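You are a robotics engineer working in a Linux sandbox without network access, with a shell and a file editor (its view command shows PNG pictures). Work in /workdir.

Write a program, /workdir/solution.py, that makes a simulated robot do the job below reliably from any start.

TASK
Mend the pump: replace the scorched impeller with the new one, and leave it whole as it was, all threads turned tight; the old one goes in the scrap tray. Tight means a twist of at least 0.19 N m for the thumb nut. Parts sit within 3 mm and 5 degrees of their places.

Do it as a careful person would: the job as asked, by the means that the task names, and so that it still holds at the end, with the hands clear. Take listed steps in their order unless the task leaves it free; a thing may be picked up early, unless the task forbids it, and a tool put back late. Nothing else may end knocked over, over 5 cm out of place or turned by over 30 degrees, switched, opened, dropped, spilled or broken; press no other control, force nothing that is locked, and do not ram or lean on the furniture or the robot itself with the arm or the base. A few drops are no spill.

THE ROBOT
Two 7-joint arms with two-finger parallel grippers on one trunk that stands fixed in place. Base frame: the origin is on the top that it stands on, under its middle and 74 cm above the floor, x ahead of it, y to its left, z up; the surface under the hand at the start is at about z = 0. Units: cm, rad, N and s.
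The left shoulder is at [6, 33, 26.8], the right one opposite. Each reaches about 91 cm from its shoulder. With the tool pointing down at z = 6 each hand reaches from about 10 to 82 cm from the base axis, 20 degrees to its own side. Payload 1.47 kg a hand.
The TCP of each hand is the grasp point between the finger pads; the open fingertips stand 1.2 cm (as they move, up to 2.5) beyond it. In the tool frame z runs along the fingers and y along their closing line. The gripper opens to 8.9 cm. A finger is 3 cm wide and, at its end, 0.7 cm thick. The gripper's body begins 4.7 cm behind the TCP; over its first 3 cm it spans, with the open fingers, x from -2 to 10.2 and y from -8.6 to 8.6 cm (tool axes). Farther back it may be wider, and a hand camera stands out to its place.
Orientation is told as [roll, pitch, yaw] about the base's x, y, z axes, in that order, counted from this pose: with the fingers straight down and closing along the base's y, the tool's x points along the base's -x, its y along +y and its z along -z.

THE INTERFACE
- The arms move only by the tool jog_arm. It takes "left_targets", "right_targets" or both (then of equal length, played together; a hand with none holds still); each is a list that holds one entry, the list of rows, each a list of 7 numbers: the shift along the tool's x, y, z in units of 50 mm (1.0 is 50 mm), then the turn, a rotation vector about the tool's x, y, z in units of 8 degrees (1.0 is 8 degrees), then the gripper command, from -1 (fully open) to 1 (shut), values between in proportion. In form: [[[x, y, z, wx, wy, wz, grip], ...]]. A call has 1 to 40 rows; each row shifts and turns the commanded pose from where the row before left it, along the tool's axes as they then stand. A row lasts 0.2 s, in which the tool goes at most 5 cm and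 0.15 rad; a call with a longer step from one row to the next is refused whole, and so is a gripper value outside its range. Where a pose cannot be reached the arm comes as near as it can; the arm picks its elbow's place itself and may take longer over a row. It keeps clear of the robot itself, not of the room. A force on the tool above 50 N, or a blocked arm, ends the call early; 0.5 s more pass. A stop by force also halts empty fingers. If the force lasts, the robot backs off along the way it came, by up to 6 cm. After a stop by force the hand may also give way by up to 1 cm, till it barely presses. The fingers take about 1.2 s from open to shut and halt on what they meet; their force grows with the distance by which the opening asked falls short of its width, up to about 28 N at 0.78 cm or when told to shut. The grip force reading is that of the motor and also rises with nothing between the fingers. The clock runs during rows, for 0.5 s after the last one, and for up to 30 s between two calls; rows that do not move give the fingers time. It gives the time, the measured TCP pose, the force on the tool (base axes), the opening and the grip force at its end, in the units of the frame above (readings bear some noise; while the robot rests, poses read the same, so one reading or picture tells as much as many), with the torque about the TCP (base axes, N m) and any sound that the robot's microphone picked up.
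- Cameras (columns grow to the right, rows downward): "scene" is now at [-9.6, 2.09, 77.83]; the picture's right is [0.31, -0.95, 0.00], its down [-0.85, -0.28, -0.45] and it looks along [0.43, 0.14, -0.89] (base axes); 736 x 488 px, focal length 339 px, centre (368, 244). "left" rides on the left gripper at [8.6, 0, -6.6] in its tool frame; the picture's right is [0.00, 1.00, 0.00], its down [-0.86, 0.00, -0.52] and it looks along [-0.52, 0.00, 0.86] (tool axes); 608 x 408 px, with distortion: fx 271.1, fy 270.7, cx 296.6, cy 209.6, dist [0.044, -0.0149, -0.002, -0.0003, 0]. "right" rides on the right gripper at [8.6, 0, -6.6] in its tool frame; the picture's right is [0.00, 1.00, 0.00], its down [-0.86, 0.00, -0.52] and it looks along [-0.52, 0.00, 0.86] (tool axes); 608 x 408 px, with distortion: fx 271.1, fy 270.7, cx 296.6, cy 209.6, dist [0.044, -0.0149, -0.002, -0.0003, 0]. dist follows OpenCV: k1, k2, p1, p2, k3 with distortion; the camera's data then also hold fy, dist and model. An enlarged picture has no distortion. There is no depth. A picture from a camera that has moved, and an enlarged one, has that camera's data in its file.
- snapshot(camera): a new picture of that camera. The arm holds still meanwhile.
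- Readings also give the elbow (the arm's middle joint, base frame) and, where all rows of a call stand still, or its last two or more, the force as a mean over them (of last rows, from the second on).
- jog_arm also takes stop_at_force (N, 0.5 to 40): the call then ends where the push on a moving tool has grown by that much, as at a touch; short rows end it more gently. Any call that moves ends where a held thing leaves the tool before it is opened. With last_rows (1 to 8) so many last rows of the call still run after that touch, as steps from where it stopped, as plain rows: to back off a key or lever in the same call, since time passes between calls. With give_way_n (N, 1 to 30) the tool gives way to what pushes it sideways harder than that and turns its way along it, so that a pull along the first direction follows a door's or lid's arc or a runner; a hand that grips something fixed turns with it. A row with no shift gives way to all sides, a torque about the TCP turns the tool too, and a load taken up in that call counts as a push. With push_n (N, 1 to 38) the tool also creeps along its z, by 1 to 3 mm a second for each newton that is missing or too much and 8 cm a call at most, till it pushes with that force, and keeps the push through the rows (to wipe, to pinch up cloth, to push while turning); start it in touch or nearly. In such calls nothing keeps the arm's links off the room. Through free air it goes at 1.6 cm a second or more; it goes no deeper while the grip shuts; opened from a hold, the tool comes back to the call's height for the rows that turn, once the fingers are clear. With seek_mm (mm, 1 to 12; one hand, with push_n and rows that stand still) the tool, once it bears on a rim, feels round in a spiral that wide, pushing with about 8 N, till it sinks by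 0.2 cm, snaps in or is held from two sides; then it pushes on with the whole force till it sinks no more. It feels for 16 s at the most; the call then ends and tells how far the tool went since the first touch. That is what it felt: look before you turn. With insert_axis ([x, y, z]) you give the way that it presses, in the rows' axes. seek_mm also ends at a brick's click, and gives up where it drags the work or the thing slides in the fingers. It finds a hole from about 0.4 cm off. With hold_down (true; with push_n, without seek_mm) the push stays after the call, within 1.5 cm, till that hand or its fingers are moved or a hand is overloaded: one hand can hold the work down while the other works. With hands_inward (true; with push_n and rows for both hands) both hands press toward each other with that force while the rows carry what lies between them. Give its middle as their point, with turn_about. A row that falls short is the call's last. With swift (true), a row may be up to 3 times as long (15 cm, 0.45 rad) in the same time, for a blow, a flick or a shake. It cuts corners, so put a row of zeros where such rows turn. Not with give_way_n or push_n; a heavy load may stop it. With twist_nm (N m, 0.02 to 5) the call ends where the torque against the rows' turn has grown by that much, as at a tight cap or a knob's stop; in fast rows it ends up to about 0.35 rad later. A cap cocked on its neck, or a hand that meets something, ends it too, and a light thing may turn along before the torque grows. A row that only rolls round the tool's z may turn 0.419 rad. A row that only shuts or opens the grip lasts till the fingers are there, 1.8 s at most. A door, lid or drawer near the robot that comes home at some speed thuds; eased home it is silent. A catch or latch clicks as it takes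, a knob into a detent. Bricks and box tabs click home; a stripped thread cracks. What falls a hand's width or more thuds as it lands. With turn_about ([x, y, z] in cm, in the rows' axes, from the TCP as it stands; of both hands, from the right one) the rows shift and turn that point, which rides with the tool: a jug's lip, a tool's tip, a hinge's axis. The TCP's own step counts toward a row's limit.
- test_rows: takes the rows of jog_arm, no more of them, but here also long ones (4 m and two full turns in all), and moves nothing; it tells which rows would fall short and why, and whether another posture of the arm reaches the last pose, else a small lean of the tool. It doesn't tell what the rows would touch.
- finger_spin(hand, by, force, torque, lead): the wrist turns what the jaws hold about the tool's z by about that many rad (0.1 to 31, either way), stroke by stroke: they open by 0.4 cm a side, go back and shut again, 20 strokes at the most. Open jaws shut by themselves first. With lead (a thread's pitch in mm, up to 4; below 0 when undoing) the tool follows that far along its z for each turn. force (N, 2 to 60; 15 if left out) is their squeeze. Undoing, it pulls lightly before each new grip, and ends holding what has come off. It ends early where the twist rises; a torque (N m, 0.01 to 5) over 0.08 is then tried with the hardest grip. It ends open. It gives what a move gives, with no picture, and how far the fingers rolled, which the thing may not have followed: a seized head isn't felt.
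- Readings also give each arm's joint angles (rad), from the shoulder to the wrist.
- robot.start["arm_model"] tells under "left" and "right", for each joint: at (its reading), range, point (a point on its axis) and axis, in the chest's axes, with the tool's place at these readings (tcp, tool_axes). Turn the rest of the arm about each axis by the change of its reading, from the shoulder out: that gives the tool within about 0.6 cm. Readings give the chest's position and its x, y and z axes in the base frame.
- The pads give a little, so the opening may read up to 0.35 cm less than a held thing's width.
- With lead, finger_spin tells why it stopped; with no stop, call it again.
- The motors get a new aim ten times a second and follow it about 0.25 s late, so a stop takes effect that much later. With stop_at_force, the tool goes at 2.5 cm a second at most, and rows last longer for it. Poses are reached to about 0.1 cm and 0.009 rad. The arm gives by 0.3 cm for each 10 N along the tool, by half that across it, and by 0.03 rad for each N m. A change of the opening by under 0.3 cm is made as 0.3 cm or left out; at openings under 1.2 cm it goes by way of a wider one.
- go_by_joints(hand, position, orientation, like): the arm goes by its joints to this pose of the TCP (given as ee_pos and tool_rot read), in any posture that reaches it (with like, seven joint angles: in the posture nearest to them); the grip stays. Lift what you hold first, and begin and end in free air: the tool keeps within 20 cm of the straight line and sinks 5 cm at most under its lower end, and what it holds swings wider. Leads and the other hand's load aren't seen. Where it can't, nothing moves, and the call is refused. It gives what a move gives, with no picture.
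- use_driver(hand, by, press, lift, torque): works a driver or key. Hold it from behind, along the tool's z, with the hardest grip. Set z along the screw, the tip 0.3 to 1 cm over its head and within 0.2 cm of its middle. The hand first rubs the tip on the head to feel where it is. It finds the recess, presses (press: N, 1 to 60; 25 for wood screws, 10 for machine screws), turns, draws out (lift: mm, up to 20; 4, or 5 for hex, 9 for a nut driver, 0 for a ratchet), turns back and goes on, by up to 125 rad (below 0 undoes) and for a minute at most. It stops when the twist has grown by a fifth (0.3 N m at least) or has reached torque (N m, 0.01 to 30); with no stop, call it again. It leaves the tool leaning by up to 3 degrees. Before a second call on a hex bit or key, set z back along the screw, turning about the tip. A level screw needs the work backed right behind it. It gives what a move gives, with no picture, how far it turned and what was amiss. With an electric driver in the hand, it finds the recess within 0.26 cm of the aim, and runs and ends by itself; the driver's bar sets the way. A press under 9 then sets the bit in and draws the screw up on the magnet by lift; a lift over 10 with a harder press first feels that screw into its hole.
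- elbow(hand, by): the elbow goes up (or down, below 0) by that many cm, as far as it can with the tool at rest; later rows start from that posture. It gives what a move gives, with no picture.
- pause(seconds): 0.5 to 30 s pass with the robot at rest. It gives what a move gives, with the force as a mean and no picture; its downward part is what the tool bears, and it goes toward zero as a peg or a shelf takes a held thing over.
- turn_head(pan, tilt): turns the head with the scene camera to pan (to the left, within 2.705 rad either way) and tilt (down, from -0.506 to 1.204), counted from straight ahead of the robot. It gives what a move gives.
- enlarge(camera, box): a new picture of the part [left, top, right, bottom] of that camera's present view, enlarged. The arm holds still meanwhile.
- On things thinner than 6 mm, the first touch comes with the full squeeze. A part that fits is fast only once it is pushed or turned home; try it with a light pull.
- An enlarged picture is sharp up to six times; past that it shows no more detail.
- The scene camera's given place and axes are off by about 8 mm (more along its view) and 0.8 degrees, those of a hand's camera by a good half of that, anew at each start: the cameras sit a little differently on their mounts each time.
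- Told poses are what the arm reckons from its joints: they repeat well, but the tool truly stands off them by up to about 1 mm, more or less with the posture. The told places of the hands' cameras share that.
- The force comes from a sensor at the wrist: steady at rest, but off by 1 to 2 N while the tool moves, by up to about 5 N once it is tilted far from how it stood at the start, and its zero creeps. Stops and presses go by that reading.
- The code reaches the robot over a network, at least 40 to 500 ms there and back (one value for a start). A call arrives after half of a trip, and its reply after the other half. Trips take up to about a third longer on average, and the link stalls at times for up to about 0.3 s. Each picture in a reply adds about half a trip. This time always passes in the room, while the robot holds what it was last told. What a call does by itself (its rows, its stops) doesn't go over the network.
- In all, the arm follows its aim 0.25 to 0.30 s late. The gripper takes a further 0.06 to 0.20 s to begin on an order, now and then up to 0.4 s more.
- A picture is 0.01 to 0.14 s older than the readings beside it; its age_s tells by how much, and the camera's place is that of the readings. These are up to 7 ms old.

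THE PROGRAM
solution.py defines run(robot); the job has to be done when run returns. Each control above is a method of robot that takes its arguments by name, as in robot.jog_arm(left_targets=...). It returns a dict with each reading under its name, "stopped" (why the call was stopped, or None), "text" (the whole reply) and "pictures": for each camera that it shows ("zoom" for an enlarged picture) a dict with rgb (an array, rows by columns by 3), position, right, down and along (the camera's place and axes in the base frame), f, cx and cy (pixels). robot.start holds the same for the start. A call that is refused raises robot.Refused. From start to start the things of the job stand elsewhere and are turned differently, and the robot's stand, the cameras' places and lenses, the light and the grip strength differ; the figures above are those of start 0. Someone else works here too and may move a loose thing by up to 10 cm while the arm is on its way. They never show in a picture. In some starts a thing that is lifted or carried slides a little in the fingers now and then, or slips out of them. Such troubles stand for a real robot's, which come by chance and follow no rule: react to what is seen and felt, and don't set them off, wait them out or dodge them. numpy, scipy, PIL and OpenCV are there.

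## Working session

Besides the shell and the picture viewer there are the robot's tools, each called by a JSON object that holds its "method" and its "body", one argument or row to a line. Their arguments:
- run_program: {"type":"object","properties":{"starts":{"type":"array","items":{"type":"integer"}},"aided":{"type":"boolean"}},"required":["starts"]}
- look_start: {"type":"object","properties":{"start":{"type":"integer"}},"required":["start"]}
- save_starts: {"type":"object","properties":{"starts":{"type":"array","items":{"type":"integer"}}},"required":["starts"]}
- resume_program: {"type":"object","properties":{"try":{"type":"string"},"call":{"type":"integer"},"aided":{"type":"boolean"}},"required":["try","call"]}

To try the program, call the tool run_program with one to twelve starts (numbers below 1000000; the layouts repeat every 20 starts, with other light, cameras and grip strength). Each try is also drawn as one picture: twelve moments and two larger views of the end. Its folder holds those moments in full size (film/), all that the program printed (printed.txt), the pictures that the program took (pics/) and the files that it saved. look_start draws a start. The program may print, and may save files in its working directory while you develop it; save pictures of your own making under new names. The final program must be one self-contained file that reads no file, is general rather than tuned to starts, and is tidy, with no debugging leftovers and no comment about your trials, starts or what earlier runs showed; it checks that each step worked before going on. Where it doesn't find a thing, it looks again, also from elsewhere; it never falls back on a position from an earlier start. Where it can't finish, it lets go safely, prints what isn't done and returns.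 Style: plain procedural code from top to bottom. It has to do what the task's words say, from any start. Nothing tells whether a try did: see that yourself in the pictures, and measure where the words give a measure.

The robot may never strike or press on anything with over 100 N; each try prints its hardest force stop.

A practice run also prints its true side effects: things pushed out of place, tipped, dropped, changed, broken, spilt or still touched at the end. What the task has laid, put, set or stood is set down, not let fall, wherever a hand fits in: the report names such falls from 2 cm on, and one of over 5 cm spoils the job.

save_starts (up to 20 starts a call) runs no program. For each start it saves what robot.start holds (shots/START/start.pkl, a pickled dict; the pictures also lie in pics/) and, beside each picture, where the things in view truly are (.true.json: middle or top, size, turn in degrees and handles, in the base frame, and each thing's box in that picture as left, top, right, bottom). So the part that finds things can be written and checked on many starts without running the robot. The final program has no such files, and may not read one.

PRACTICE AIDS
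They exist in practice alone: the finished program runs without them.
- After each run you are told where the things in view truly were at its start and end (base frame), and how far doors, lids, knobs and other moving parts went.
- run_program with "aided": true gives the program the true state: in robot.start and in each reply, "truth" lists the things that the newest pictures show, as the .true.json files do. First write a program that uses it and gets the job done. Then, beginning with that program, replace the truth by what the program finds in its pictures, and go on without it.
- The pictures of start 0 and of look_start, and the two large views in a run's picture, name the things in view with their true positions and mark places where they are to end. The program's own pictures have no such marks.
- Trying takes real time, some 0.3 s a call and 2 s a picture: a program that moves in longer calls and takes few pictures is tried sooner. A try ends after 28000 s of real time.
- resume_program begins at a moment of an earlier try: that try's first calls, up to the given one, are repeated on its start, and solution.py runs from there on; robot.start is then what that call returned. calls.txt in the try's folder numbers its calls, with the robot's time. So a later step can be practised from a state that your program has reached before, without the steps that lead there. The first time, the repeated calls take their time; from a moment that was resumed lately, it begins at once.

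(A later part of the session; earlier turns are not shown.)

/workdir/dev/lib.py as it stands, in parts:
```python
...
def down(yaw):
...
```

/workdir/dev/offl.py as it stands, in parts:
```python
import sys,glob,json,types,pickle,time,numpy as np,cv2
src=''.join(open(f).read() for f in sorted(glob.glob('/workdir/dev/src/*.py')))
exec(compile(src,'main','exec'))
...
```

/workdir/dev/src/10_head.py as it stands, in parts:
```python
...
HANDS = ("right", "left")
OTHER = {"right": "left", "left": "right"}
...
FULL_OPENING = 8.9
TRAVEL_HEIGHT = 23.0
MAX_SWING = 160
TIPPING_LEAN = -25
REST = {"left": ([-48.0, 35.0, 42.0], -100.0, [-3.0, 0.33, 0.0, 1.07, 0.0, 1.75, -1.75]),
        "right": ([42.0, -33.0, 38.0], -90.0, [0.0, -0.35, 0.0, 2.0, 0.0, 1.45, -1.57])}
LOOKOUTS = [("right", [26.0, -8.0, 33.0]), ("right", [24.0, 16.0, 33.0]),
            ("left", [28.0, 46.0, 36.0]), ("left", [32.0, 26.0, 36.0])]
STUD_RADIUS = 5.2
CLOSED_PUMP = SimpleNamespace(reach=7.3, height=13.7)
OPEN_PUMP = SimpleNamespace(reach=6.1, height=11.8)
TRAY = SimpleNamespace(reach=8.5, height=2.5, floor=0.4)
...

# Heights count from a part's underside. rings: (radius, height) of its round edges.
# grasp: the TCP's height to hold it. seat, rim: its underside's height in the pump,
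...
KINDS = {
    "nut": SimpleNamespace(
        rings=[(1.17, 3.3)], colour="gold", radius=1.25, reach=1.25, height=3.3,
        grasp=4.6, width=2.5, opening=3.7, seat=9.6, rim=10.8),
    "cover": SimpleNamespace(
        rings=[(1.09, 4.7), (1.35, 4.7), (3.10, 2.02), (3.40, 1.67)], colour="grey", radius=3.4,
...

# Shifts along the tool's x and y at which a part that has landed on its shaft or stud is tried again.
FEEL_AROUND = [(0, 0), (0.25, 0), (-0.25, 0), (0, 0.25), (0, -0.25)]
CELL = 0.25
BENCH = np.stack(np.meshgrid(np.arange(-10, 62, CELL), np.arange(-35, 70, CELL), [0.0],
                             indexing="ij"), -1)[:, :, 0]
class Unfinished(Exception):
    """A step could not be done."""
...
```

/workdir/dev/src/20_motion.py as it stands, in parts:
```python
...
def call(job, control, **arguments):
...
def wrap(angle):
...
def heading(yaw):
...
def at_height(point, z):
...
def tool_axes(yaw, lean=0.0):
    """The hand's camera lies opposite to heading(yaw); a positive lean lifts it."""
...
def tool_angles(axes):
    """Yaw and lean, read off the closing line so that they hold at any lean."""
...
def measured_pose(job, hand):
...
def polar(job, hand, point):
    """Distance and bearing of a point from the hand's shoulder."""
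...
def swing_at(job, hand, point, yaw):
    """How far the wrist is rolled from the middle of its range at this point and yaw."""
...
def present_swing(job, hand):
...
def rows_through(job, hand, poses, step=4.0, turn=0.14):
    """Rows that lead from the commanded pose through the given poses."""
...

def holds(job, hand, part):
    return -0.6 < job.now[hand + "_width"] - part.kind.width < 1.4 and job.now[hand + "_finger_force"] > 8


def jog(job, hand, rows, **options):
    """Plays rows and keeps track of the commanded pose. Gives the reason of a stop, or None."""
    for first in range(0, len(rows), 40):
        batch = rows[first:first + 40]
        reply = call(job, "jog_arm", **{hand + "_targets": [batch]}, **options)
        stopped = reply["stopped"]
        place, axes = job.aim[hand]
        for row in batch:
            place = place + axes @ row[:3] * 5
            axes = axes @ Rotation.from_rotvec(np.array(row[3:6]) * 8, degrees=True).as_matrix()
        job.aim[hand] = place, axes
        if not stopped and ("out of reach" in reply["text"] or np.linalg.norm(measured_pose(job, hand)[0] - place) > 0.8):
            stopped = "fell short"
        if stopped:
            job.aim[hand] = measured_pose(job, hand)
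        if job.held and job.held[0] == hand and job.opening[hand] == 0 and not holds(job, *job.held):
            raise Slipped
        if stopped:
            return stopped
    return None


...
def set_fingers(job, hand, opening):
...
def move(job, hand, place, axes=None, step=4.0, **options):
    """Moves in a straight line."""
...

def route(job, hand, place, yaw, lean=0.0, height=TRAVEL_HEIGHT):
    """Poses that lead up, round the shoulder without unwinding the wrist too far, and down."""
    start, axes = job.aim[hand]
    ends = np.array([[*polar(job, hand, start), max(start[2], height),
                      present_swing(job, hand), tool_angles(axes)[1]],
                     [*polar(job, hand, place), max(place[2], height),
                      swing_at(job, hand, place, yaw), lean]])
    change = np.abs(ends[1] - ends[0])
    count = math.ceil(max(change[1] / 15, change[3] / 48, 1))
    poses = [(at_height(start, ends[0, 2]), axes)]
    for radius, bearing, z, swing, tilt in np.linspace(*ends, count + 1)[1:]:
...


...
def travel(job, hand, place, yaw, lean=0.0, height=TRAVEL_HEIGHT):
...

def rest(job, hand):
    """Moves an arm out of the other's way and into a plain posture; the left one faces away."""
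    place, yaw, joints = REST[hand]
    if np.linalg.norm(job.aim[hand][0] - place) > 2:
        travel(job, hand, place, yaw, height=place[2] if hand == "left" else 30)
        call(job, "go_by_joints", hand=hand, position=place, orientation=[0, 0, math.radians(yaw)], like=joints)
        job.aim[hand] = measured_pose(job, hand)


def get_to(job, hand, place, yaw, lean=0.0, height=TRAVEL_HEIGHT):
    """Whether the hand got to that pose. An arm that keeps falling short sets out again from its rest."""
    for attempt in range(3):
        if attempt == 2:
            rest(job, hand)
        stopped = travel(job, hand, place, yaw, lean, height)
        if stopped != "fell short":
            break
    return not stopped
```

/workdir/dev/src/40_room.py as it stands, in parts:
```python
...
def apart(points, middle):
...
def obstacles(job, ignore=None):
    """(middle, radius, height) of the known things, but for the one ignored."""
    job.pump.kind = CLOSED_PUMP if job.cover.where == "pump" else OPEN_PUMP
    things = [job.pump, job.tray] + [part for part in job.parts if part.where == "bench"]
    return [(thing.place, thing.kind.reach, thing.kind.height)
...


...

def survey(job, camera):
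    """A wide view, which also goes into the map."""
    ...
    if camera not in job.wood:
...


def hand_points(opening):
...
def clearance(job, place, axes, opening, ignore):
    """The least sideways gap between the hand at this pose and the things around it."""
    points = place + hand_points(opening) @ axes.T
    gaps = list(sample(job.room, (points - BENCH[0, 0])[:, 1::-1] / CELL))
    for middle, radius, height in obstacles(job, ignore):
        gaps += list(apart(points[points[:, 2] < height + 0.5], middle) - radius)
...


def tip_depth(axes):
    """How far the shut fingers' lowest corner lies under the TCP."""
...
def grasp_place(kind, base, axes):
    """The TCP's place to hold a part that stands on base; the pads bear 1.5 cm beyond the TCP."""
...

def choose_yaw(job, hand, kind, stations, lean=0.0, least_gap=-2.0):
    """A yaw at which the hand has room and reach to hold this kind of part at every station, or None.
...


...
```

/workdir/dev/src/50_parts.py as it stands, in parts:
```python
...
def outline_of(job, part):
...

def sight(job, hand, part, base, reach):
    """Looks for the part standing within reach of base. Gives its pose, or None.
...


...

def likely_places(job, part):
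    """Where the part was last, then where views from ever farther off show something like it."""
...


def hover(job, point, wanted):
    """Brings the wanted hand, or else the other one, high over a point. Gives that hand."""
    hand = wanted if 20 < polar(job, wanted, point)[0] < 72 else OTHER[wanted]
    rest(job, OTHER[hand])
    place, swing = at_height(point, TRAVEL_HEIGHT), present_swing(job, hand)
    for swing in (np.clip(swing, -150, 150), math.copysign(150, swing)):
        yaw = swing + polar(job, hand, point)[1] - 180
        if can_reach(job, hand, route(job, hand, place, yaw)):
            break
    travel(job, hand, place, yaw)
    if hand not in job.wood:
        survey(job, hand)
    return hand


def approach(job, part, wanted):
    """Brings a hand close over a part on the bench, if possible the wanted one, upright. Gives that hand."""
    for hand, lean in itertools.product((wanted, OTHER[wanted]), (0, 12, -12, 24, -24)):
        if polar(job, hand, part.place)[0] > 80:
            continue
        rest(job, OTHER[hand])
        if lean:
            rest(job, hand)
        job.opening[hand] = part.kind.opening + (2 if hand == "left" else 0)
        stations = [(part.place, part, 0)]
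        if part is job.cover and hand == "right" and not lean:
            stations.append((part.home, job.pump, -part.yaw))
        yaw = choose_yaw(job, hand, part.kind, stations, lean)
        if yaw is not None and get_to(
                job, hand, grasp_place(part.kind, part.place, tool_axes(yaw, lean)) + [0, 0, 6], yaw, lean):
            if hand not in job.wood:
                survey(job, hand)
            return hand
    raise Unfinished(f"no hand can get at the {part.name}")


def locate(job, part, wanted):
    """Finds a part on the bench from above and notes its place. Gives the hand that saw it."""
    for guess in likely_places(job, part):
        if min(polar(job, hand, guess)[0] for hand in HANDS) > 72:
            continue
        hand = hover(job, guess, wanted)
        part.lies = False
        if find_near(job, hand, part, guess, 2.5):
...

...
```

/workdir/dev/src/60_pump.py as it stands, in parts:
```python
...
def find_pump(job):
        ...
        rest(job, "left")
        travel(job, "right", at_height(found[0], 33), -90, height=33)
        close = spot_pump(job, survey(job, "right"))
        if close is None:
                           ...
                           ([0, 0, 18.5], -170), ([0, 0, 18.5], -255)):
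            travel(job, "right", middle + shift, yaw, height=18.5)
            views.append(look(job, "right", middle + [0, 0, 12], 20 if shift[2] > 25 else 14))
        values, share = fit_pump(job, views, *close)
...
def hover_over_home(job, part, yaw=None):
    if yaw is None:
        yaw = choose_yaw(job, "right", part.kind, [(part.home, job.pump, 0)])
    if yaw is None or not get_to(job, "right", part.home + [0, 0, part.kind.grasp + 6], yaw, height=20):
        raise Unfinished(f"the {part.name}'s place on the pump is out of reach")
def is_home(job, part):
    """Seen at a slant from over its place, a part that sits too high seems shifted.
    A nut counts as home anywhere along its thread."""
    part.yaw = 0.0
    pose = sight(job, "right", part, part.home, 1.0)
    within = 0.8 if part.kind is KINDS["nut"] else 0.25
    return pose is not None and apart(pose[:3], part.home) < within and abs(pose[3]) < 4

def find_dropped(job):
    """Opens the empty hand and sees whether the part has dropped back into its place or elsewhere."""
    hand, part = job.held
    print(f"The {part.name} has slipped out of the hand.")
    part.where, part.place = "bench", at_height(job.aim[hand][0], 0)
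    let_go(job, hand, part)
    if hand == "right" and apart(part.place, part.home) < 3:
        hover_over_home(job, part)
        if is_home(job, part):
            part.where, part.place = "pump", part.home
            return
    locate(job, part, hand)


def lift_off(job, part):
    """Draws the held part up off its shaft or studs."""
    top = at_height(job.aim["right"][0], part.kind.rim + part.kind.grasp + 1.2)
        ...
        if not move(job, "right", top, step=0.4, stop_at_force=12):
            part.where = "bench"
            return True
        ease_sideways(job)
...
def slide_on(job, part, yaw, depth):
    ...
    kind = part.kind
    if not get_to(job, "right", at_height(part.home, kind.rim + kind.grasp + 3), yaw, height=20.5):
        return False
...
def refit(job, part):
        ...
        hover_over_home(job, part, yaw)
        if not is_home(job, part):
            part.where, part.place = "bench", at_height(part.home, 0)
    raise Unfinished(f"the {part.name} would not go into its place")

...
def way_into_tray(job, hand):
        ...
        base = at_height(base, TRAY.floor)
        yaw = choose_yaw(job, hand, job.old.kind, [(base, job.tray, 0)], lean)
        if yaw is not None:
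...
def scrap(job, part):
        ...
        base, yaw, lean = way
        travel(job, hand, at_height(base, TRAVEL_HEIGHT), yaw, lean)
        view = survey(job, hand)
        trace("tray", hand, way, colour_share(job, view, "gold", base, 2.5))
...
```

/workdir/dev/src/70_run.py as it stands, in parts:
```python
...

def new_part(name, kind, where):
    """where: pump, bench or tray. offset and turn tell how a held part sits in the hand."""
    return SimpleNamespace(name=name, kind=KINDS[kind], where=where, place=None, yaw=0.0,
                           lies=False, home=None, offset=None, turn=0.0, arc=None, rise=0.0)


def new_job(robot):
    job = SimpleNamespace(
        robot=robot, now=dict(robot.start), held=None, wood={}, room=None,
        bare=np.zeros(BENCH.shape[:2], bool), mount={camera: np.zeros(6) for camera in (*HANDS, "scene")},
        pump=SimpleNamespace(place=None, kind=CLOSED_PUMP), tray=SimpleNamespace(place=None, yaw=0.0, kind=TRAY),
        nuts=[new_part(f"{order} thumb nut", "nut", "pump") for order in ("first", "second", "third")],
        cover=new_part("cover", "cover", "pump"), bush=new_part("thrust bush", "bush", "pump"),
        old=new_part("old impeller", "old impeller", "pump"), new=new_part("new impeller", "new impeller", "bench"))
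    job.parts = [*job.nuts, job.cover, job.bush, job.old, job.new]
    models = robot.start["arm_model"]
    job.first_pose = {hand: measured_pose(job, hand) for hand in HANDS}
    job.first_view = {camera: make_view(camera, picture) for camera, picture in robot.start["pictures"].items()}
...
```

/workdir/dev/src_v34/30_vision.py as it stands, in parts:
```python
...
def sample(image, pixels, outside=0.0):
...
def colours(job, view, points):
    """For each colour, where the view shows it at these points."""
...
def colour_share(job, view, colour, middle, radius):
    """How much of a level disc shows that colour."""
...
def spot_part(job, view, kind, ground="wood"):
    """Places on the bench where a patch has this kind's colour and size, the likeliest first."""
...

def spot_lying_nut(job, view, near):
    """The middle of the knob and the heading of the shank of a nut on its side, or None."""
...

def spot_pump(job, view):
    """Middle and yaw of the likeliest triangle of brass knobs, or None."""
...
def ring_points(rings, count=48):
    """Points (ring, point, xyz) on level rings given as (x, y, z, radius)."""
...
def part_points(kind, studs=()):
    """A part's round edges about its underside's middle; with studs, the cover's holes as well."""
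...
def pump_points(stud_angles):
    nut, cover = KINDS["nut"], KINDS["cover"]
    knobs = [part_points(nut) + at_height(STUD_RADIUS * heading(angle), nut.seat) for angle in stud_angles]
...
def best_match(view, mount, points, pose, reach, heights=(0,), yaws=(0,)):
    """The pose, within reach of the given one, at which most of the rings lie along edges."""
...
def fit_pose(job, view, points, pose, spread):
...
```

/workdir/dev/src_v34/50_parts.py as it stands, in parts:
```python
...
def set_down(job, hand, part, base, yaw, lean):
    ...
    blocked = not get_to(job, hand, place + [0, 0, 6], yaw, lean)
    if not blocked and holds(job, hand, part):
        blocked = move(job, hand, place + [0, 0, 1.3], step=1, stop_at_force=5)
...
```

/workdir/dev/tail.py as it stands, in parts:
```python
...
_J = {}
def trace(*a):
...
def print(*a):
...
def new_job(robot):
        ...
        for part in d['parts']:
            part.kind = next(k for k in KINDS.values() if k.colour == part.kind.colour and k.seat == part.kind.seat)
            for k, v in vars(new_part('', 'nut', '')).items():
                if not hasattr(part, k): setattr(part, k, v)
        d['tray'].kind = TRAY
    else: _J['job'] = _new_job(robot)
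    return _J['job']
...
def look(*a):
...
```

View /tmp/a.png

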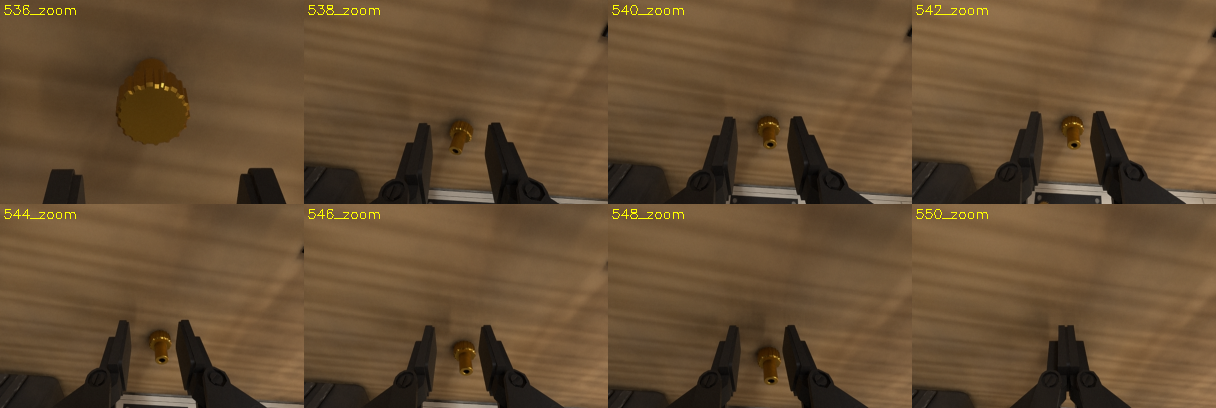

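```bash
cd /workdir/dev; cat > ed.py <<'P'
H,M,V,R,PA,PU,RU=['/workdir/dev/src/'+f for f in ('10_head.py','20_motion.py','30_vision.py','40_room.py','50_parts.py','60_pump.py','70_run.py')]
def sub(f, a, b, n=1):
    s=open(f).read()
    assert s.count(a)==n, (f, a, s.count(a))
    open(f,'w').write(s.replace(a,b))
def between(f, a, b, new):
    s=open(f).read(); i=s.index(a); j=s.index(b,i+1) if b else len(s)
    open(f,'w').write(s[:i]+new+s[j:])
P
python - <<'P'
from ed import *
sub(H,'''TRAVEL_HEIGHT = 23.0
MAX_SWING = 160
TIPPING_LEAN = -25
''','''TRAVEL_HEIGHT, TALLEST_THING = 23.0, 27.5
MAX_SWING = 160
LEANS = (0, 12, -12, 24, -24, 45)
''')
between(H,'# Heights count from','# Shifts along','''# Heights count from a part's underside. rings: (radius, height) of its round edges seen from above.
# cylinders: (radius, from, to) of its bulk. grasp: the TCP's height to hold it. seat, rim: its
# underside's height in the pump, and where it would land if it missed its shaft or studs.
# tilts: how it can come to rest. waist: where it is gripped when it has fallen over.
# tipping: the hand's leans to take it then and to set it down.
NUT = SimpleNamespace(
    rings=[(1.17, 3.3)], cylinders=[(0.7, 0, 1.9), (1.22, 1.9, 3.3)], colour="gold",
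    radius=1.25, reach=1.25, height=3.3, grasp=4.6, width=2.5, opening=3.7, seat=9.6, rim=10.8,
    tilts=(0, 90, 180), waist=2.6, tipping=(-25, 65))
COVER = SimpleNamespace(
    rings=[(1.09, 4.7), (1.35, 4.7), (3.10, 2.02), (3.40, 1.67)], cylinders=[(3.4, 0, 1.67)], colour="grey",
    radius=3.4, reach=7.3, height=4.7, grasp=5.1, width=2.8, opening=4.5, seat=9.0, rim=10.8, tilts=(0,))
BUSH = SimpleNamespace(
    rings=[(0.34, 1.02), (0.90, 1.02)], cylinders=[(0.9, 0, 1.02)], colour="black",
    radius=0.9, reach=0.9, height=1.0, grasp=2.75, width=1.7, opening=3.2, seat=10.28, rim=11.8,
    tilts=(0, 90), waist=0.5, tipping=(0, 62))
NEW_IMPELLER = SimpleNamespace(
    rings=[(0.34, 3.72), (0.78, 3.72), (2.48, 2.8)], cylinders=[(1.7, 0, 2.5), (2.48, 2.5, 3.5)], colour="grey",
    radius=2.5, reach=2.5, height=3.7, grasp=4.8, width=4.9, opening=6.2, seat=6.55, rim=11.8,
    tilts=(0, 73, 180), waist=2.65, tipping=(0, 62))
OLD_IMPELLER = SimpleNamespace(**{**vars(NEW_IMPELLER), "colour": "brown", "grasp": 4.87})

''')
# ---- motion
between(M,'def holds','def jog','')
sub(M,'''        if job.held and job.held[0] == hand and job.opening[hand] == 0 and not holds(job, *job.held):
            raise Slipped
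''','''        if job.held and job.held[0] == hand and reply[hand + "_width"] < job.held[1].gripped_width - 0.7:
            raise Slipped
        job.bumps += "passed its limit" in (stopped or "")
        if job.bumps > 2:
            job.bumps = 0
            raise Unfinished("the arm keeps running into something")
''')
between(M,'def route','def rest','''def safe_place(job, hand, place, axes):
    """The place, raised as far as the hand needs to stay clear of whatever may be tall."""
    for height in (place[2], max(place[2], TRAVEL_HEIGHT)):
        points = at_height(place, height) + hand_points(job.now[hand + "_width"]) @ axes.T
        if (room_at(job, points)[points[:, 2] < TALLEST_THING] > 1.5).all():
            return at_height(place, height)
    return at_height(place, max(place[2], TALLEST_THING + 7))


def route(job, hand, place, yaw, lean=0.0):
    """Poses that lead up, round the shoulder without unwinding the wrist too far, and down.
    A part is carried just high enough to clear the pump."""
    start, axes = job.aim[hand]
    least = job.pump.kind.height + 1.5 + job.held[1].kind.grasp if job.held else TRAVEL_HEIGHT
    ends = np.array([[*polar(job, hand, start), max(start[2], least), present_swing(job, hand), tool_angles(axes)[1]],
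                     [*polar(job, hand, place), max(place[2], least), swing_at(job, hand, place, yaw), lean]])
    out, round_, up, roll, tip = ends[1] - ends[0]
    length = np.linalg.norm([out, math.radians(round_) * ends[:, 0].max(), up])
    count = math.ceil(max(length / 3.9, math.hypot(round_ + roll, tip) / 7.9, 1))
    poses = [(at_height(job.shoulder[hand], z) + radius * heading(bearing), tool_axes(swing + bearing - 180, tilt))
             for radius, bearing, z, swing, tilt in np.linspace(*ends, count + 1)]
    heights = maximum_filter([safe_place(job, hand, *pose)[2] for pose in poses], 3)
    heights = np.minimum(np.maximum.accumulate(heights), np.maximum.accumulate(heights[::-1])[::-1])
    poses = [(at_height(point, z), axes) for (point, axes), z in zip(poses, heights)]
    return poses + [(np.asarray(place, float), tool_axes(yaw, lean))]


def can_reach(job, hand, poses):
    rows = rows_through(job, hand, poses[:-2:len(poses) // 12 + 1] + poses[-2:], step=100, turn=2)
    return hand + " hand would fall short" not in job.robot.test_rows(**{hand + "_targets": [rows]})


def follow(job, hand, poses):
    return jog(job, hand, rows_through(job, hand, poses))


''')
between(M,'def rest',None,'''def rest(job, hand):
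    """Moves an arm out of the other's way and into a plain posture; the left one faces away."""
    place, yaw, joints = REST[hand]
    if np.linalg.norm(job.aim[hand][0] - place) > 2:
        follow(job, hand, route(job, hand, place, yaw))
        call(job, "go_by_joints", hand=hand, position=place, orientation=[0, 0, math.radians(yaw)], like=joints)
        job.aim[hand] = measured_pose(job, hand)


def get_to(job, hand, place, yaw, lean=0.0):
    """Whether the hand got to that pose. An arm that keeps falling short sets out again from its rest."""
    for attempt in range(3):
        if attempt == 2:
            rest(job, hand)
        stopped = follow(job, hand, route(job, hand, place, yaw, lean))
        if stopped != "fell short":
            break
    return not stopped


''')
# ---- vision
between(V,'def spot_lying_nut','def spot_pump','''def bulk_points(kind, tilt, yaw):
    """Points (cylinder, point, xyz) about a part's waist; tipped, its underside faces heading(yaw)."""
    rings = ring_points([(0, 0, z - kind.waist, radius) for radius, *ends in kind.cylinders for z in ends], 16)
    return rings.reshape(-1, 32, 3) @ Rotation.from_euler("yz", [-tilt, yaw], degrees=True).as_matrix().T


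def hidden_cells(eye, cylinders, grid):
    """The cells of a grid on the bench that these cylinders hide from the eye."""
    cell = grid[1, 0, 0] - grid[0, 0, 0]
    image = np.zeros(grid.shape[:2], np.uint8)
    for points in cylinders:
        cast = eye + (points - eye) * eye[2] / (eye[2] - points[:, 2:])
        corners = np.rint((cast - grid[0, 0])[:, 1::-1] / cell * 16).astype(np.int32)
        cv2.fillConvexPoly(image, cv2.convexHull(corners), 1, shift=4)
    return image > 0


def match_shape(job, view, kind, near):
    """Tilt, yaw and waist of the resting pose that best covers a patch of the part's colour, or None."""
    eye = view.origin + view.axes @ job.mount[view.camera][:3]
    grid = at_height(near, 0) + kind.radius / 15 / CELL * (BENCH[:160, :160] - BENCH[80, 80])
    patches, count = label(binary_fill_holes(binary_closing(colours(job, view, grid)[kind.colour], iterations=2)))
    poses = [(tilt, yaw) for tilt in kind.tilts for yaw in range(0, 360 if tilt % 180 else 1, 5)]
    best, found = 0.65, None
    for patch in (patches == index for index in range(1, count + 1)):
        if not 300 < patch.sum() < 2500 or apart(grid[patch].mean(0), near) > kind.radius + 2.5:
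            continue
        for tilt, yaw in poses:
            points = bulk_points(kind, tilt, yaw)
            waist = at_height(grid[patch].mean(0), -points[..., 2].min())
            for _ in range(3):
                hidden = hidden_cells(eye, points + waist, grid)
                waist += (grid[patch].mean(0) - grid[hidden].mean(0)) * (1 - waist[2] / eye[2])
            overlap = (hidden & patch).sum() / (hidden | patch).sum()
            if overlap > best:
                best, found = overlap, (tilt, yaw, waist)
    trace("shape", best, found)
    return found


''')
# ---- room
sub(R,'''    job.pump.kind = CLOSED_PUMP if job.cover.where == "pump" else OPEN_PUMP
''','')
sub(R,'def survey','''def room_at(job, points):
    return sample(job.room, (points - BENCH[0, 0])[:, 1::-1] / CELL)


def survey''')
sub(R,'''    gaps = list(sample(job.room, (points - BENCH[0, 0])[:, 1::-1] / CELL))
''','''    gaps = list(room_at(job, points[points[:, 2] < TALLEST_THING]))
''')
between(R,'def choose_yaw',None,'''def station_gap(job, hand, kind, base, ignore, yaw, lean):
    """The hand's clearance when it holds a part on base; endless below zero if the arm can't do that.
    A strong lean has to go sideways, where it can't straighten the wrist."""
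    distance, swing = polar(job, hand, base)[0], abs(swing_at(job, hand, base, yaw))
    strong = lean > (50 if distance > 48 else 30)
    if swing > MAX_SWING or distance > 73 + abs(lean) / 3 or (strong and abs(swing - 90) > 16):
        return -math.inf
    axes = tool_axes(yaw, lean)
    return clearance(job, grasp_place(kind, base, axes), axes, kind.opening, ignore)


def choose_yaw(job, hand, kind, stations, least_gap=-2.0, yaws=None):
    """A yaw at which the hand has room and reach to hold this kind of part at every station, or None.
    A station is (base, thing to ignore, turn added to the yaw, lean). The things' outlines are
    generous, so a gap may be below zero."""
    first = stations[0][0]
    options = []
    for yaw in polar(job, hand, first)[1] + np.arange(30, 331, 15) if yaws is None else yaws:
        gap = min(station_gap(job, hand, kind, base, ignore, yaw + turn, lean) for base, ignore, turn, lean in stations)
        if gap > least_gap:
            options.append((min(gap, 3) - abs(swing_at(job, hand, first, yaw) - present_swing(job, hand)) / 400, yaw))
    for _, yaw in sorted(options, reverse=True):
        routes = (route(job, hand, grasp_place(kind, base, tool_axes(yaw + turn, lean)), yaw + turn, lean)
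                  for base, _, turn, lean in stations)
        if all(can_reach(job, hand, poses) for poses in routes):
            return yaw
    return None


def free_spots(job, part, hands):
    """Places where the part may be set down and these hands can get at it, the roomiest first."""
    view = survey(job, "scene")
    things = [(middle, radius) for middle, radius, _ in obstacles(job, part)]
    things += [(place, kind.radius) for kind in (NUT, BUSH, NEW_IMPELLER) for place in spot_part(job, view, kind)]
    gap = np.min([job.room] + [apart(BENCH, middle) - radius for middle, radius in things], 0) - part.kind.reach
    from_pump = apart(BENCH, job.pump.place)
    from_shoulder = {hand: apart(BENCH, at_height(job.shoulder[hand], 0)) for hand in HANDS}
    headroom = np.min([job.room, from_pump - CLOSED_PUMP.reach] + [far - 14 for far in from_shoulder.values()], 0)
    merit = 2 * np.minimum(gap, 5) + np.minimum(headroom, 12) - from_pump / 8
    usable = (gap > 1) & (BENCH[..., 0] > 8) & (BENCH[..., 0] < 45)
    for hand in hands:
        usable &= (from_shoulder[hand] > 26) & (from_shoulder[hand] < 62)
    spots = []
    while usable.any() and len(spots) < 25:
        spots.append(BENCH[usable][merit[usable].argmax()])
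        usable &= apart(BENCH, spots[-1]) > 4
    return spots


def views_around(job):
    """Wide views from one place after another, for as long as the caller goes on looking."""
    yield survey(job, "scene")
    for hand, place in LOOKOUTS:
        rest(job, OTHER[hand])
        for swing in (140, -140):
            poses = route(job, hand, place, swing + polar(job, hand, place)[1] - 180)[:-1]
            if can_reach(job, hand, poses):
                follow(job, hand, poses)
                yield survey(job, hand)
    for hand in HANDS:
        rest(job, hand)
    yield survey(job, "scene")


''')
# ---- parts
between(PA,'def sight','def likely_places','''def look_at(job, hand, part, base, reach):
    return look(job, hand, at_height(base, base[2] + part.kind.height * 0.7), 2 * (part.kind.reach + reach) + 2)


def fit_standing(job, view, part, base, reach, upside_down=False):
    """The pose of the part as it stands within reach of base, and the share of its edges that are seen.
    To a camera whose mount isn't measured, it may seem to stand higher or lower."""
    kind, mount, keyed = part.kind, job.mount[view.camera], part is job.cover
    if upside_down:
        points = rings = ring_points([(0, 0, kind.height - z, radius) for radius, z, _ in kind.cylinders])
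    else:
        points = outline_of(job, part)
        rings = ring_points([(0, 0, z, radius) for radius, z in kind.rings + [kind.cylinders[-1][:2]]])
    heights = (0,) if mount.any() else (-0.8, -0.4, 0, 0.4, 0.8)
    pose = best_match(view, mount, rings, np.array([*base, 0.0]), reach, heights)
    if keyed:
        pose = best_match(view, mount, points[-3:], pose, 0.1, yaws=range(-180, 180))
    pose, share = fit_pose(job, view, points, pose, [0.5, 0.5, heights[-1], 3 * keyed])
    colour = colour_share(job, view, kind.colour, pose[:3] + [0, 0, kind.height], kind.radius * 0.7)
    trace("sight", part.name, "down" if upside_down else "", pose, share, colour)
    return np.array([*pose[:2], base[2], pose[3]]), share * (keyed or colour > 0.25)


def find_near(job, hand, part, base, reach):
    """Whether the part is within reach of base; if so, its place, yaw and tilt are noted."""
    kind, view = part.kind, look_at(job, hand, part, base, reach)
    shape = match_shape(job, view, kind, base) if len(kind.tilts) > 1 else None
    if shape is not None and shape[0] % 180:
        part.tilt, part.yaw, part.place = shape
        return True
    fits = {tilt: fit_standing(job, view, part, base, reach, tilt > 0) for tilt in kind.tilts if tilt % 180 == 0}
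    tilt = max(fits, key=lambda tilt: fits[tilt][1])
    pose, share = fits[tilt]
    if share > 0.5:
        part.tilt, part.yaw, part.place = tilt, pose[3], pose[:3] + [0, 0, tilt and kind.height - kind.waist]
    return share > 0.5


''')
between(PA,'def hover',None,'''def hover(job, point, wanted):
    """Brings the wanted hand, or else the other one, high over a point. Gives that hand."""
    hand = wanted if 20 < polar(job, wanted, point)[0] < 72 else OTHER[wanted]
    rest(job, OTHER[hand])
    swing = present_swing(job, hand)
    for swing in (np.clip(swing, -150, 150), math.copysign(150, swing)):
        poses = route(job, hand, at_height(point, 0), swing + polar(job, hand, point)[1] - 180)[:-1]
        if can_reach(job, hand, poses):
            break
    follow(job, hand, poses)
    if hand not in job.wood:
        survey(job, hand)
    return hand


def locate(job, part, wanted):
    """Finds a part on the bench from above and notes how it rests there."""
    for guess in likely_places(job, part):
        if min(polar(job, hand, guess)[0] for hand in HANDS) < 72:
            if find_near(job, hover(job, guess, wanted), part, at_height(guess, 0), 2.5):
                return
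    raise Unfinished(f"the {part.name} was not found")


def ways_to_take(part):
    """Leans, each with the yaws that suit the part (None: any), the best first."""
    if part.tilt % 180 == 0:
        return [(lean, None) for lean in ((part.kind.tipping[0],) if part.tilt else ()) + LEANS]
    turns = ((0, 180), (90, -90), (45, -45, 135, -135))
    return [(part.kind.tipping[0], [part.yaw])] + [(lean, np.add(part.yaw, some)) for lean in LEANS for some in turns]


def approach(job, part, wanted):
    """Brings a hand close over a part on the bench, if possible the wanted one, upright. Gives that hand."""
    base = at_height(part.place, 0)
    for hand, (lean, yaws) in itertools.product((wanted, OTHER[wanted]), ways_to_take(part)):
        if polar(job, hand, base)[0] > 80:
            continue
        rest(job, OTHER[hand])
        if lean:
            rest(job, hand)
        job.opening[hand] = min(part.kind.opening + (2.2 if part.tilt or hand == "left" else 0), FULL_OPENING)
        stations = [(base, part, 0, lean)]
        if part is job.cover and hand == "right" and not lean:
            stations.append((part.home, job.pump, -part.yaw, 0))
        yaw = choose_yaw(job, hand, part.kind, stations, yaws=yaws)
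        if yaw is not None and get_to(job, hand, grasp_place(part.kind, base, tool_axes(yaw, lean)) + [0, 0, 6], yaw, lean):
            trace("approach", hand, yaw, lean, part.tilt)
            if hand not in job.wood:
                survey(job, hand)
            return hand
    raise Unfinished(f"no hand can get at the {part.name}")


def close_on(job, hand, part):
    """Goes down round the part and grips it; notes how it sits in the hand.
    One that has fallen over is taken with the fingertips just over the bench."""
    axes = job.aim[hand][1]
    place = grasp_place(part.kind, part.place, axes)
    if part.tilt:
        place = part.place + (0.7 if part.kind is BUSH else 0) * axes[:, 0]
        place = place + (tip_depth(axes) + 0.25 - place[2]) / axes[2, 2] * axes[:, 2]
    move(job, hand, at_height(place, job.aim[hand][0][2]))
    stopped = move(job, hand, place, step=1, stop_at_force=5)
    if stopped:
        move(job, hand, job.aim[hand][0] + [0, 0, 0.25])
    near = not stopped or (part.where == "bench" and job.aim[hand][0][2] < place[2] + 0.7)
    width = set_fingers(job, hand, 0) if near else 0
    trace("grip", part.name, stopped and job.aim[hand][0][2] - place[2], width)
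    if not (0.7 if part.tilt else part.kind.width - 0.6) < width < part.kind.width + 1.4:
        let_go(job, hand, part)
        return False
    place, axes = measured_pose(job, hand)
    part.offset = axes.T @ (part.place - place) * [1, 0, 1]
    part.turn, part.gripped_width = wrap(part.yaw - tool_angles(axes)[0]), width
    job.held = hand, part
    return True


def let_go(job, hand, part):
    """Opens the fingers and lifts them clear of the part."""
    job.held = None
    set_fingers(job, hand, part.kind.opening + (2 if part.tilt else 0))
    move(job, hand, job.aim[hand][0] + [0, 0, 6], step=2)


def make_room(job, part):
    """Moves away the taller parts that stand close by this one."""
    for other in job.parts:
        if (other.where == "bench" and other.place is not None and other.kind.height > part.kind.height
                and apart(other.place, part.place) < other.kind.reach + part.kind.reach + 1):
            take_from_bench(job, other, "right")
            set_aside(job, "right", other, ["right"])


def stand_up(job, hand, part):
    """Tips the held part towards upright by leaning the hand over, and sets it down. If the hand
    couldn't take it the right way for that, it lays the part on a free spot where it can."""
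    lean, (first, last) = tool_angles(job.aim[hand][1])[1], part.kind.tipping
    turn = part.turn if part.tilt % 180 else 0
    if abs(turn) < 15 and abs(lean - first) < 3:
        set_aside(job, hand, part, [hand], [(0, last)])
    else:
        set_aside(job, hand, part, {hand, "right"}, [(0, lean), (turn, first)])


def take_from_bench(job, part, wanted):
    """Ends with the part in the wanted hand, held upright; one that rests awkwardly is moved first."""
    for _ in range(10):
        locate(job, part, wanted)
        make_room(job, part)
        hand, tilt = approach(job, part, wanted), part.tilt
        if not tilt and (not find_near(job, hand, part, part.place, 1.5) or part.tilt):
            continue
        if close_on(job, hand, part):
            move(job, hand, job.aim[hand][0] + [0, 0, 3], step=1.5)
            lean = tool_angles(job.aim[hand][1])[1]
            if tilt:
                stand_up(job, hand, part)
            elif hand != wanted or abs(lean) > 3:
                set_aside(job, hand, part, {hand, wanted}, [(0, lean)])
            else:
                return
    raise Unfinished(f"the {part.name} could not be picked up")


def set_down(job, hand, part, base, yaw, lean):
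    """Lowers the held part till it touches, and lets go. False if it met something on the way."""
    axes = tool_axes(yaw, lean)
    place = base + [0, 0, part.kind.height - 0.3 if part.tilt else 0] - axes @ part.offset
    if (not get_to(job, hand, place + [0, 0, 6], yaw, lean)
            or move(job, hand, place + [0, 0, 1.3], step=1, stop_at_force=5)):
        return False
    lowest = tip_depth(axes) if part.tilt else place[2] - 0.6
    move(job, hand, at_height(place, lowest), step=0.1, stop_at_force=2)
    trace("set down", part.name, job.aim[hand][0][2] - place[2], job.aim[hand][0][2] - tip_depth(axes))
    part.where, part.place = "bench", base
    let_go(job, hand, part)
    return True


def set_aside(job, hand, part, hands, holds=((0, 0),)):
    """Sets the held part on a free spot that these hands can reach, and sees that it is there.
    holds: the turn and lean of the hand that sets it down, then of one that is to take it again."""
    spots, lean = free_spots(job, part, hands), holds[0][1]
    for least_gap, spot in itertools.product((0.5, -1.0), spots):
        yaw = choose_yaw(job, hand, part.kind, [(spot, part, *hold) for hold in holds], least_gap)
        if yaw is not None and set_down(job, hand, part, spot, yaw, lean):
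            if lean > 30:
                rest(job, hand)
            if not part.tilt and (lean > 30 or not find_near(job, hand, part, spot, 1.2)):
                locate(job, part, hand)
            return
    raise Unfinished(f"there is no room to set the {part.name} down")


''')
# ---- pump
sub(PU,'''        travel(job, "right", at_height(found[0], 33), -90, height=33)
''','''        get_to(job, "right", at_height(found[0], 33), -90)
''')
sub(PU,'''            travel(job, "right", middle + shift, yaw, height=18.5)
''','''            move(job, "right", middle + shift, tool_axes(yaw))
''')
sub(PU,'[(part.home, job.pump, 0)]','[(part.home, job.pump, 0, 0)]',2)
sub(PU,', yaw, height=20)',', yaw)')
sub(PU,', yaw, height=20.5)',', yaw)')
between(PU,'    part.yaw = 0.0\n','def find_dropped','''    pose, share = fit_standing(job, look_at(job, "right", part, part.home, 1.0), part, part.home, 1.0)
    return share > 0.5 and apart(pose[:3], part.home) < (0.8 if part.kind is NUT else 0.25) and abs(pose[3]) < 4


def note_in_pump(job, part, fitted):
    part.where, part.place, part.yaw, part.tilt = "pump" if fitted else "bench", part.home, 0.0, 0
    job.pump.kind = CLOSED_PUMP if job.cover.where == "pump" else OPEN_PUMP


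''')
between(PU,'def find_dropped','def lift_off','''def find_dropped(job):
    """Opens the empty hand and sees whether the part has dropped back into its place or elsewhere."""
    hand, part = job.held
    print(f"The {part.name} has slipped out of the hand.")
    place = job.aim[hand][0]
    let_go(job, hand, part)
    if hand == "right" and apart(place, part.home) < 3:
        hover_over_home(job, part)
        note_in_pump(job, part, is_home(job, part))
        if part.where == "pump":
            return
    part.where, part.place = "bench", at_height(place, 0)
    locate(job, part, hand)


''')
sub(PU,'''            part.where = "bench"
            return True''','''            note_in_pump(job, part, False)
            return True''')
sub(PU,'''            part.where, part.place = "pump", part.home
            return True''','''            note_in_pump(job, part, True)
            return True''')
sub(PU,'''        if not is_home(job, part):
            part.where, part.place = "bench", at_height(part.home, 0)
''','''        note_in_pump(job, part, is_home(job, part))
''')
sub(PU,'KINDS["nut"]','NUT')
sub(PU,'[(base, job.tray, 0)], lean)','[(base, job.tray, 0, lean)])')
sub(PU,'''        travel(job, hand, at_height(base, TRAVEL_HEIGHT), yaw, lean)
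''','''        follow(job, hand, route(job, hand, base, yaw, lean)[:-1])
''')
sub(V,'KINDS["nut"], KINDS["cover"]','NUT, COVER')
s=open(V).read().replace('KINDS["nut"]','NUT')
s=s.replace('''    nut, cover = NUT, COVER
    knobs = [part_points(nut) + at_height(STUD_RADIUS * heading(angle), nut.seat) for angle in stud_angles]
    return np.concatenate([part_points(cover) + [0, 0, cover.seat]] + knobs)''','''    knobs = [part_points(NUT) + at_height(STUD_RADIUS * heading(angle), NUT.seat) for angle in stud_angles]
    return np.concatenate([part_points(COVER) + [0, 0, COVER.seat]] + knobs)''')
open(V,'w').write(s)
between(RU,'def new_part','    job.parts = ','''def new_part(name, kind, where):
    """where: pump, bench or tray. place: its underside's middle, or its waist if it has fallen over.
    offset, turn and gripped_width tell how it sits in the hand; arc and rise are a nut's."""
    return SimpleNamespace(name=name, kind=kind, where=where, place=None, yaw=0.0, tilt=0, home=None,
                           offset=None, turn=0.0, gripped_width=0.0, arc=None, rise=0.0)


def new_job(robot):
    job = SimpleNamespace(
        robot=robot, now=dict(robot.start), held=None, bumps=0, wood={},
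        bare=np.zeros(BENCH.shape[:2], bool), room=np.zeros(BENCH.shape[:2], np.float32),
        mount={camera: np.zeros(6) for camera in (*HANDS, "scene")},
        pump=SimpleNamespace(place=None, kind=CLOSED_PUMP), tray=SimpleNamespace(place=None, yaw=0.0, kind=TRAY),
        nuts=[new_part(f"{order} thumb nut", NUT, "pump") for order in ("first", "second", "third")],
        cover=new_part("cover", COVER, "pump"), bush=new_part("thrust bush", BUSH, "pump"),
        old=new_part("old impeller", OLD_IMPELLER, "pump"), new=new_part("new impeller", NEW_IMPELLER, "bench"))
''')
sub(RU,' and holds(job, hand, part)','',0)
T='/workdir/dev/tail.py'
sub(T,"for k in KINDS.values()","for k in (NUT, COVER, BUSH, NEW_IMPELLER, OLD_IMPELLER)")
sub(T,"new_part('', 'nut', '')","new_part('', NUT, '')")
sub(T,"        d['tray'].kind = TRAY\n","        d['tray'].kind = TRAY; d['pump'].kind = CLOSED_PUMP if d['cover'].where == 'pump' else OPEN_PUMP; _J['job'].bumps = 0\n")
sub(T,"part.lies","part.tilt")
P
grep -n "travel(\|KINDS\|lies\b\|holds(\|sight(" src/*.py; ./mkdev.sh
```

```text
src/20_motion.py:22:    """The hand's camera lies opposite to heading(yaw); a positive lean lifts it."""
src/30_vision.py:82:    """How well each cell lies in a round patch of that radius with none of the like around it."""
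src/30_vision.py:241:    """Changes the values, each by about its spread at most, till outline(view, values) lies on
src/40_room.py:55:    """How far the shut fingers' lowest corner lies under the TCP."""
src/70_run.py:78:        print("The pump is mended and the old impeller lies in the scrap tray.")
1430 solution.py
```

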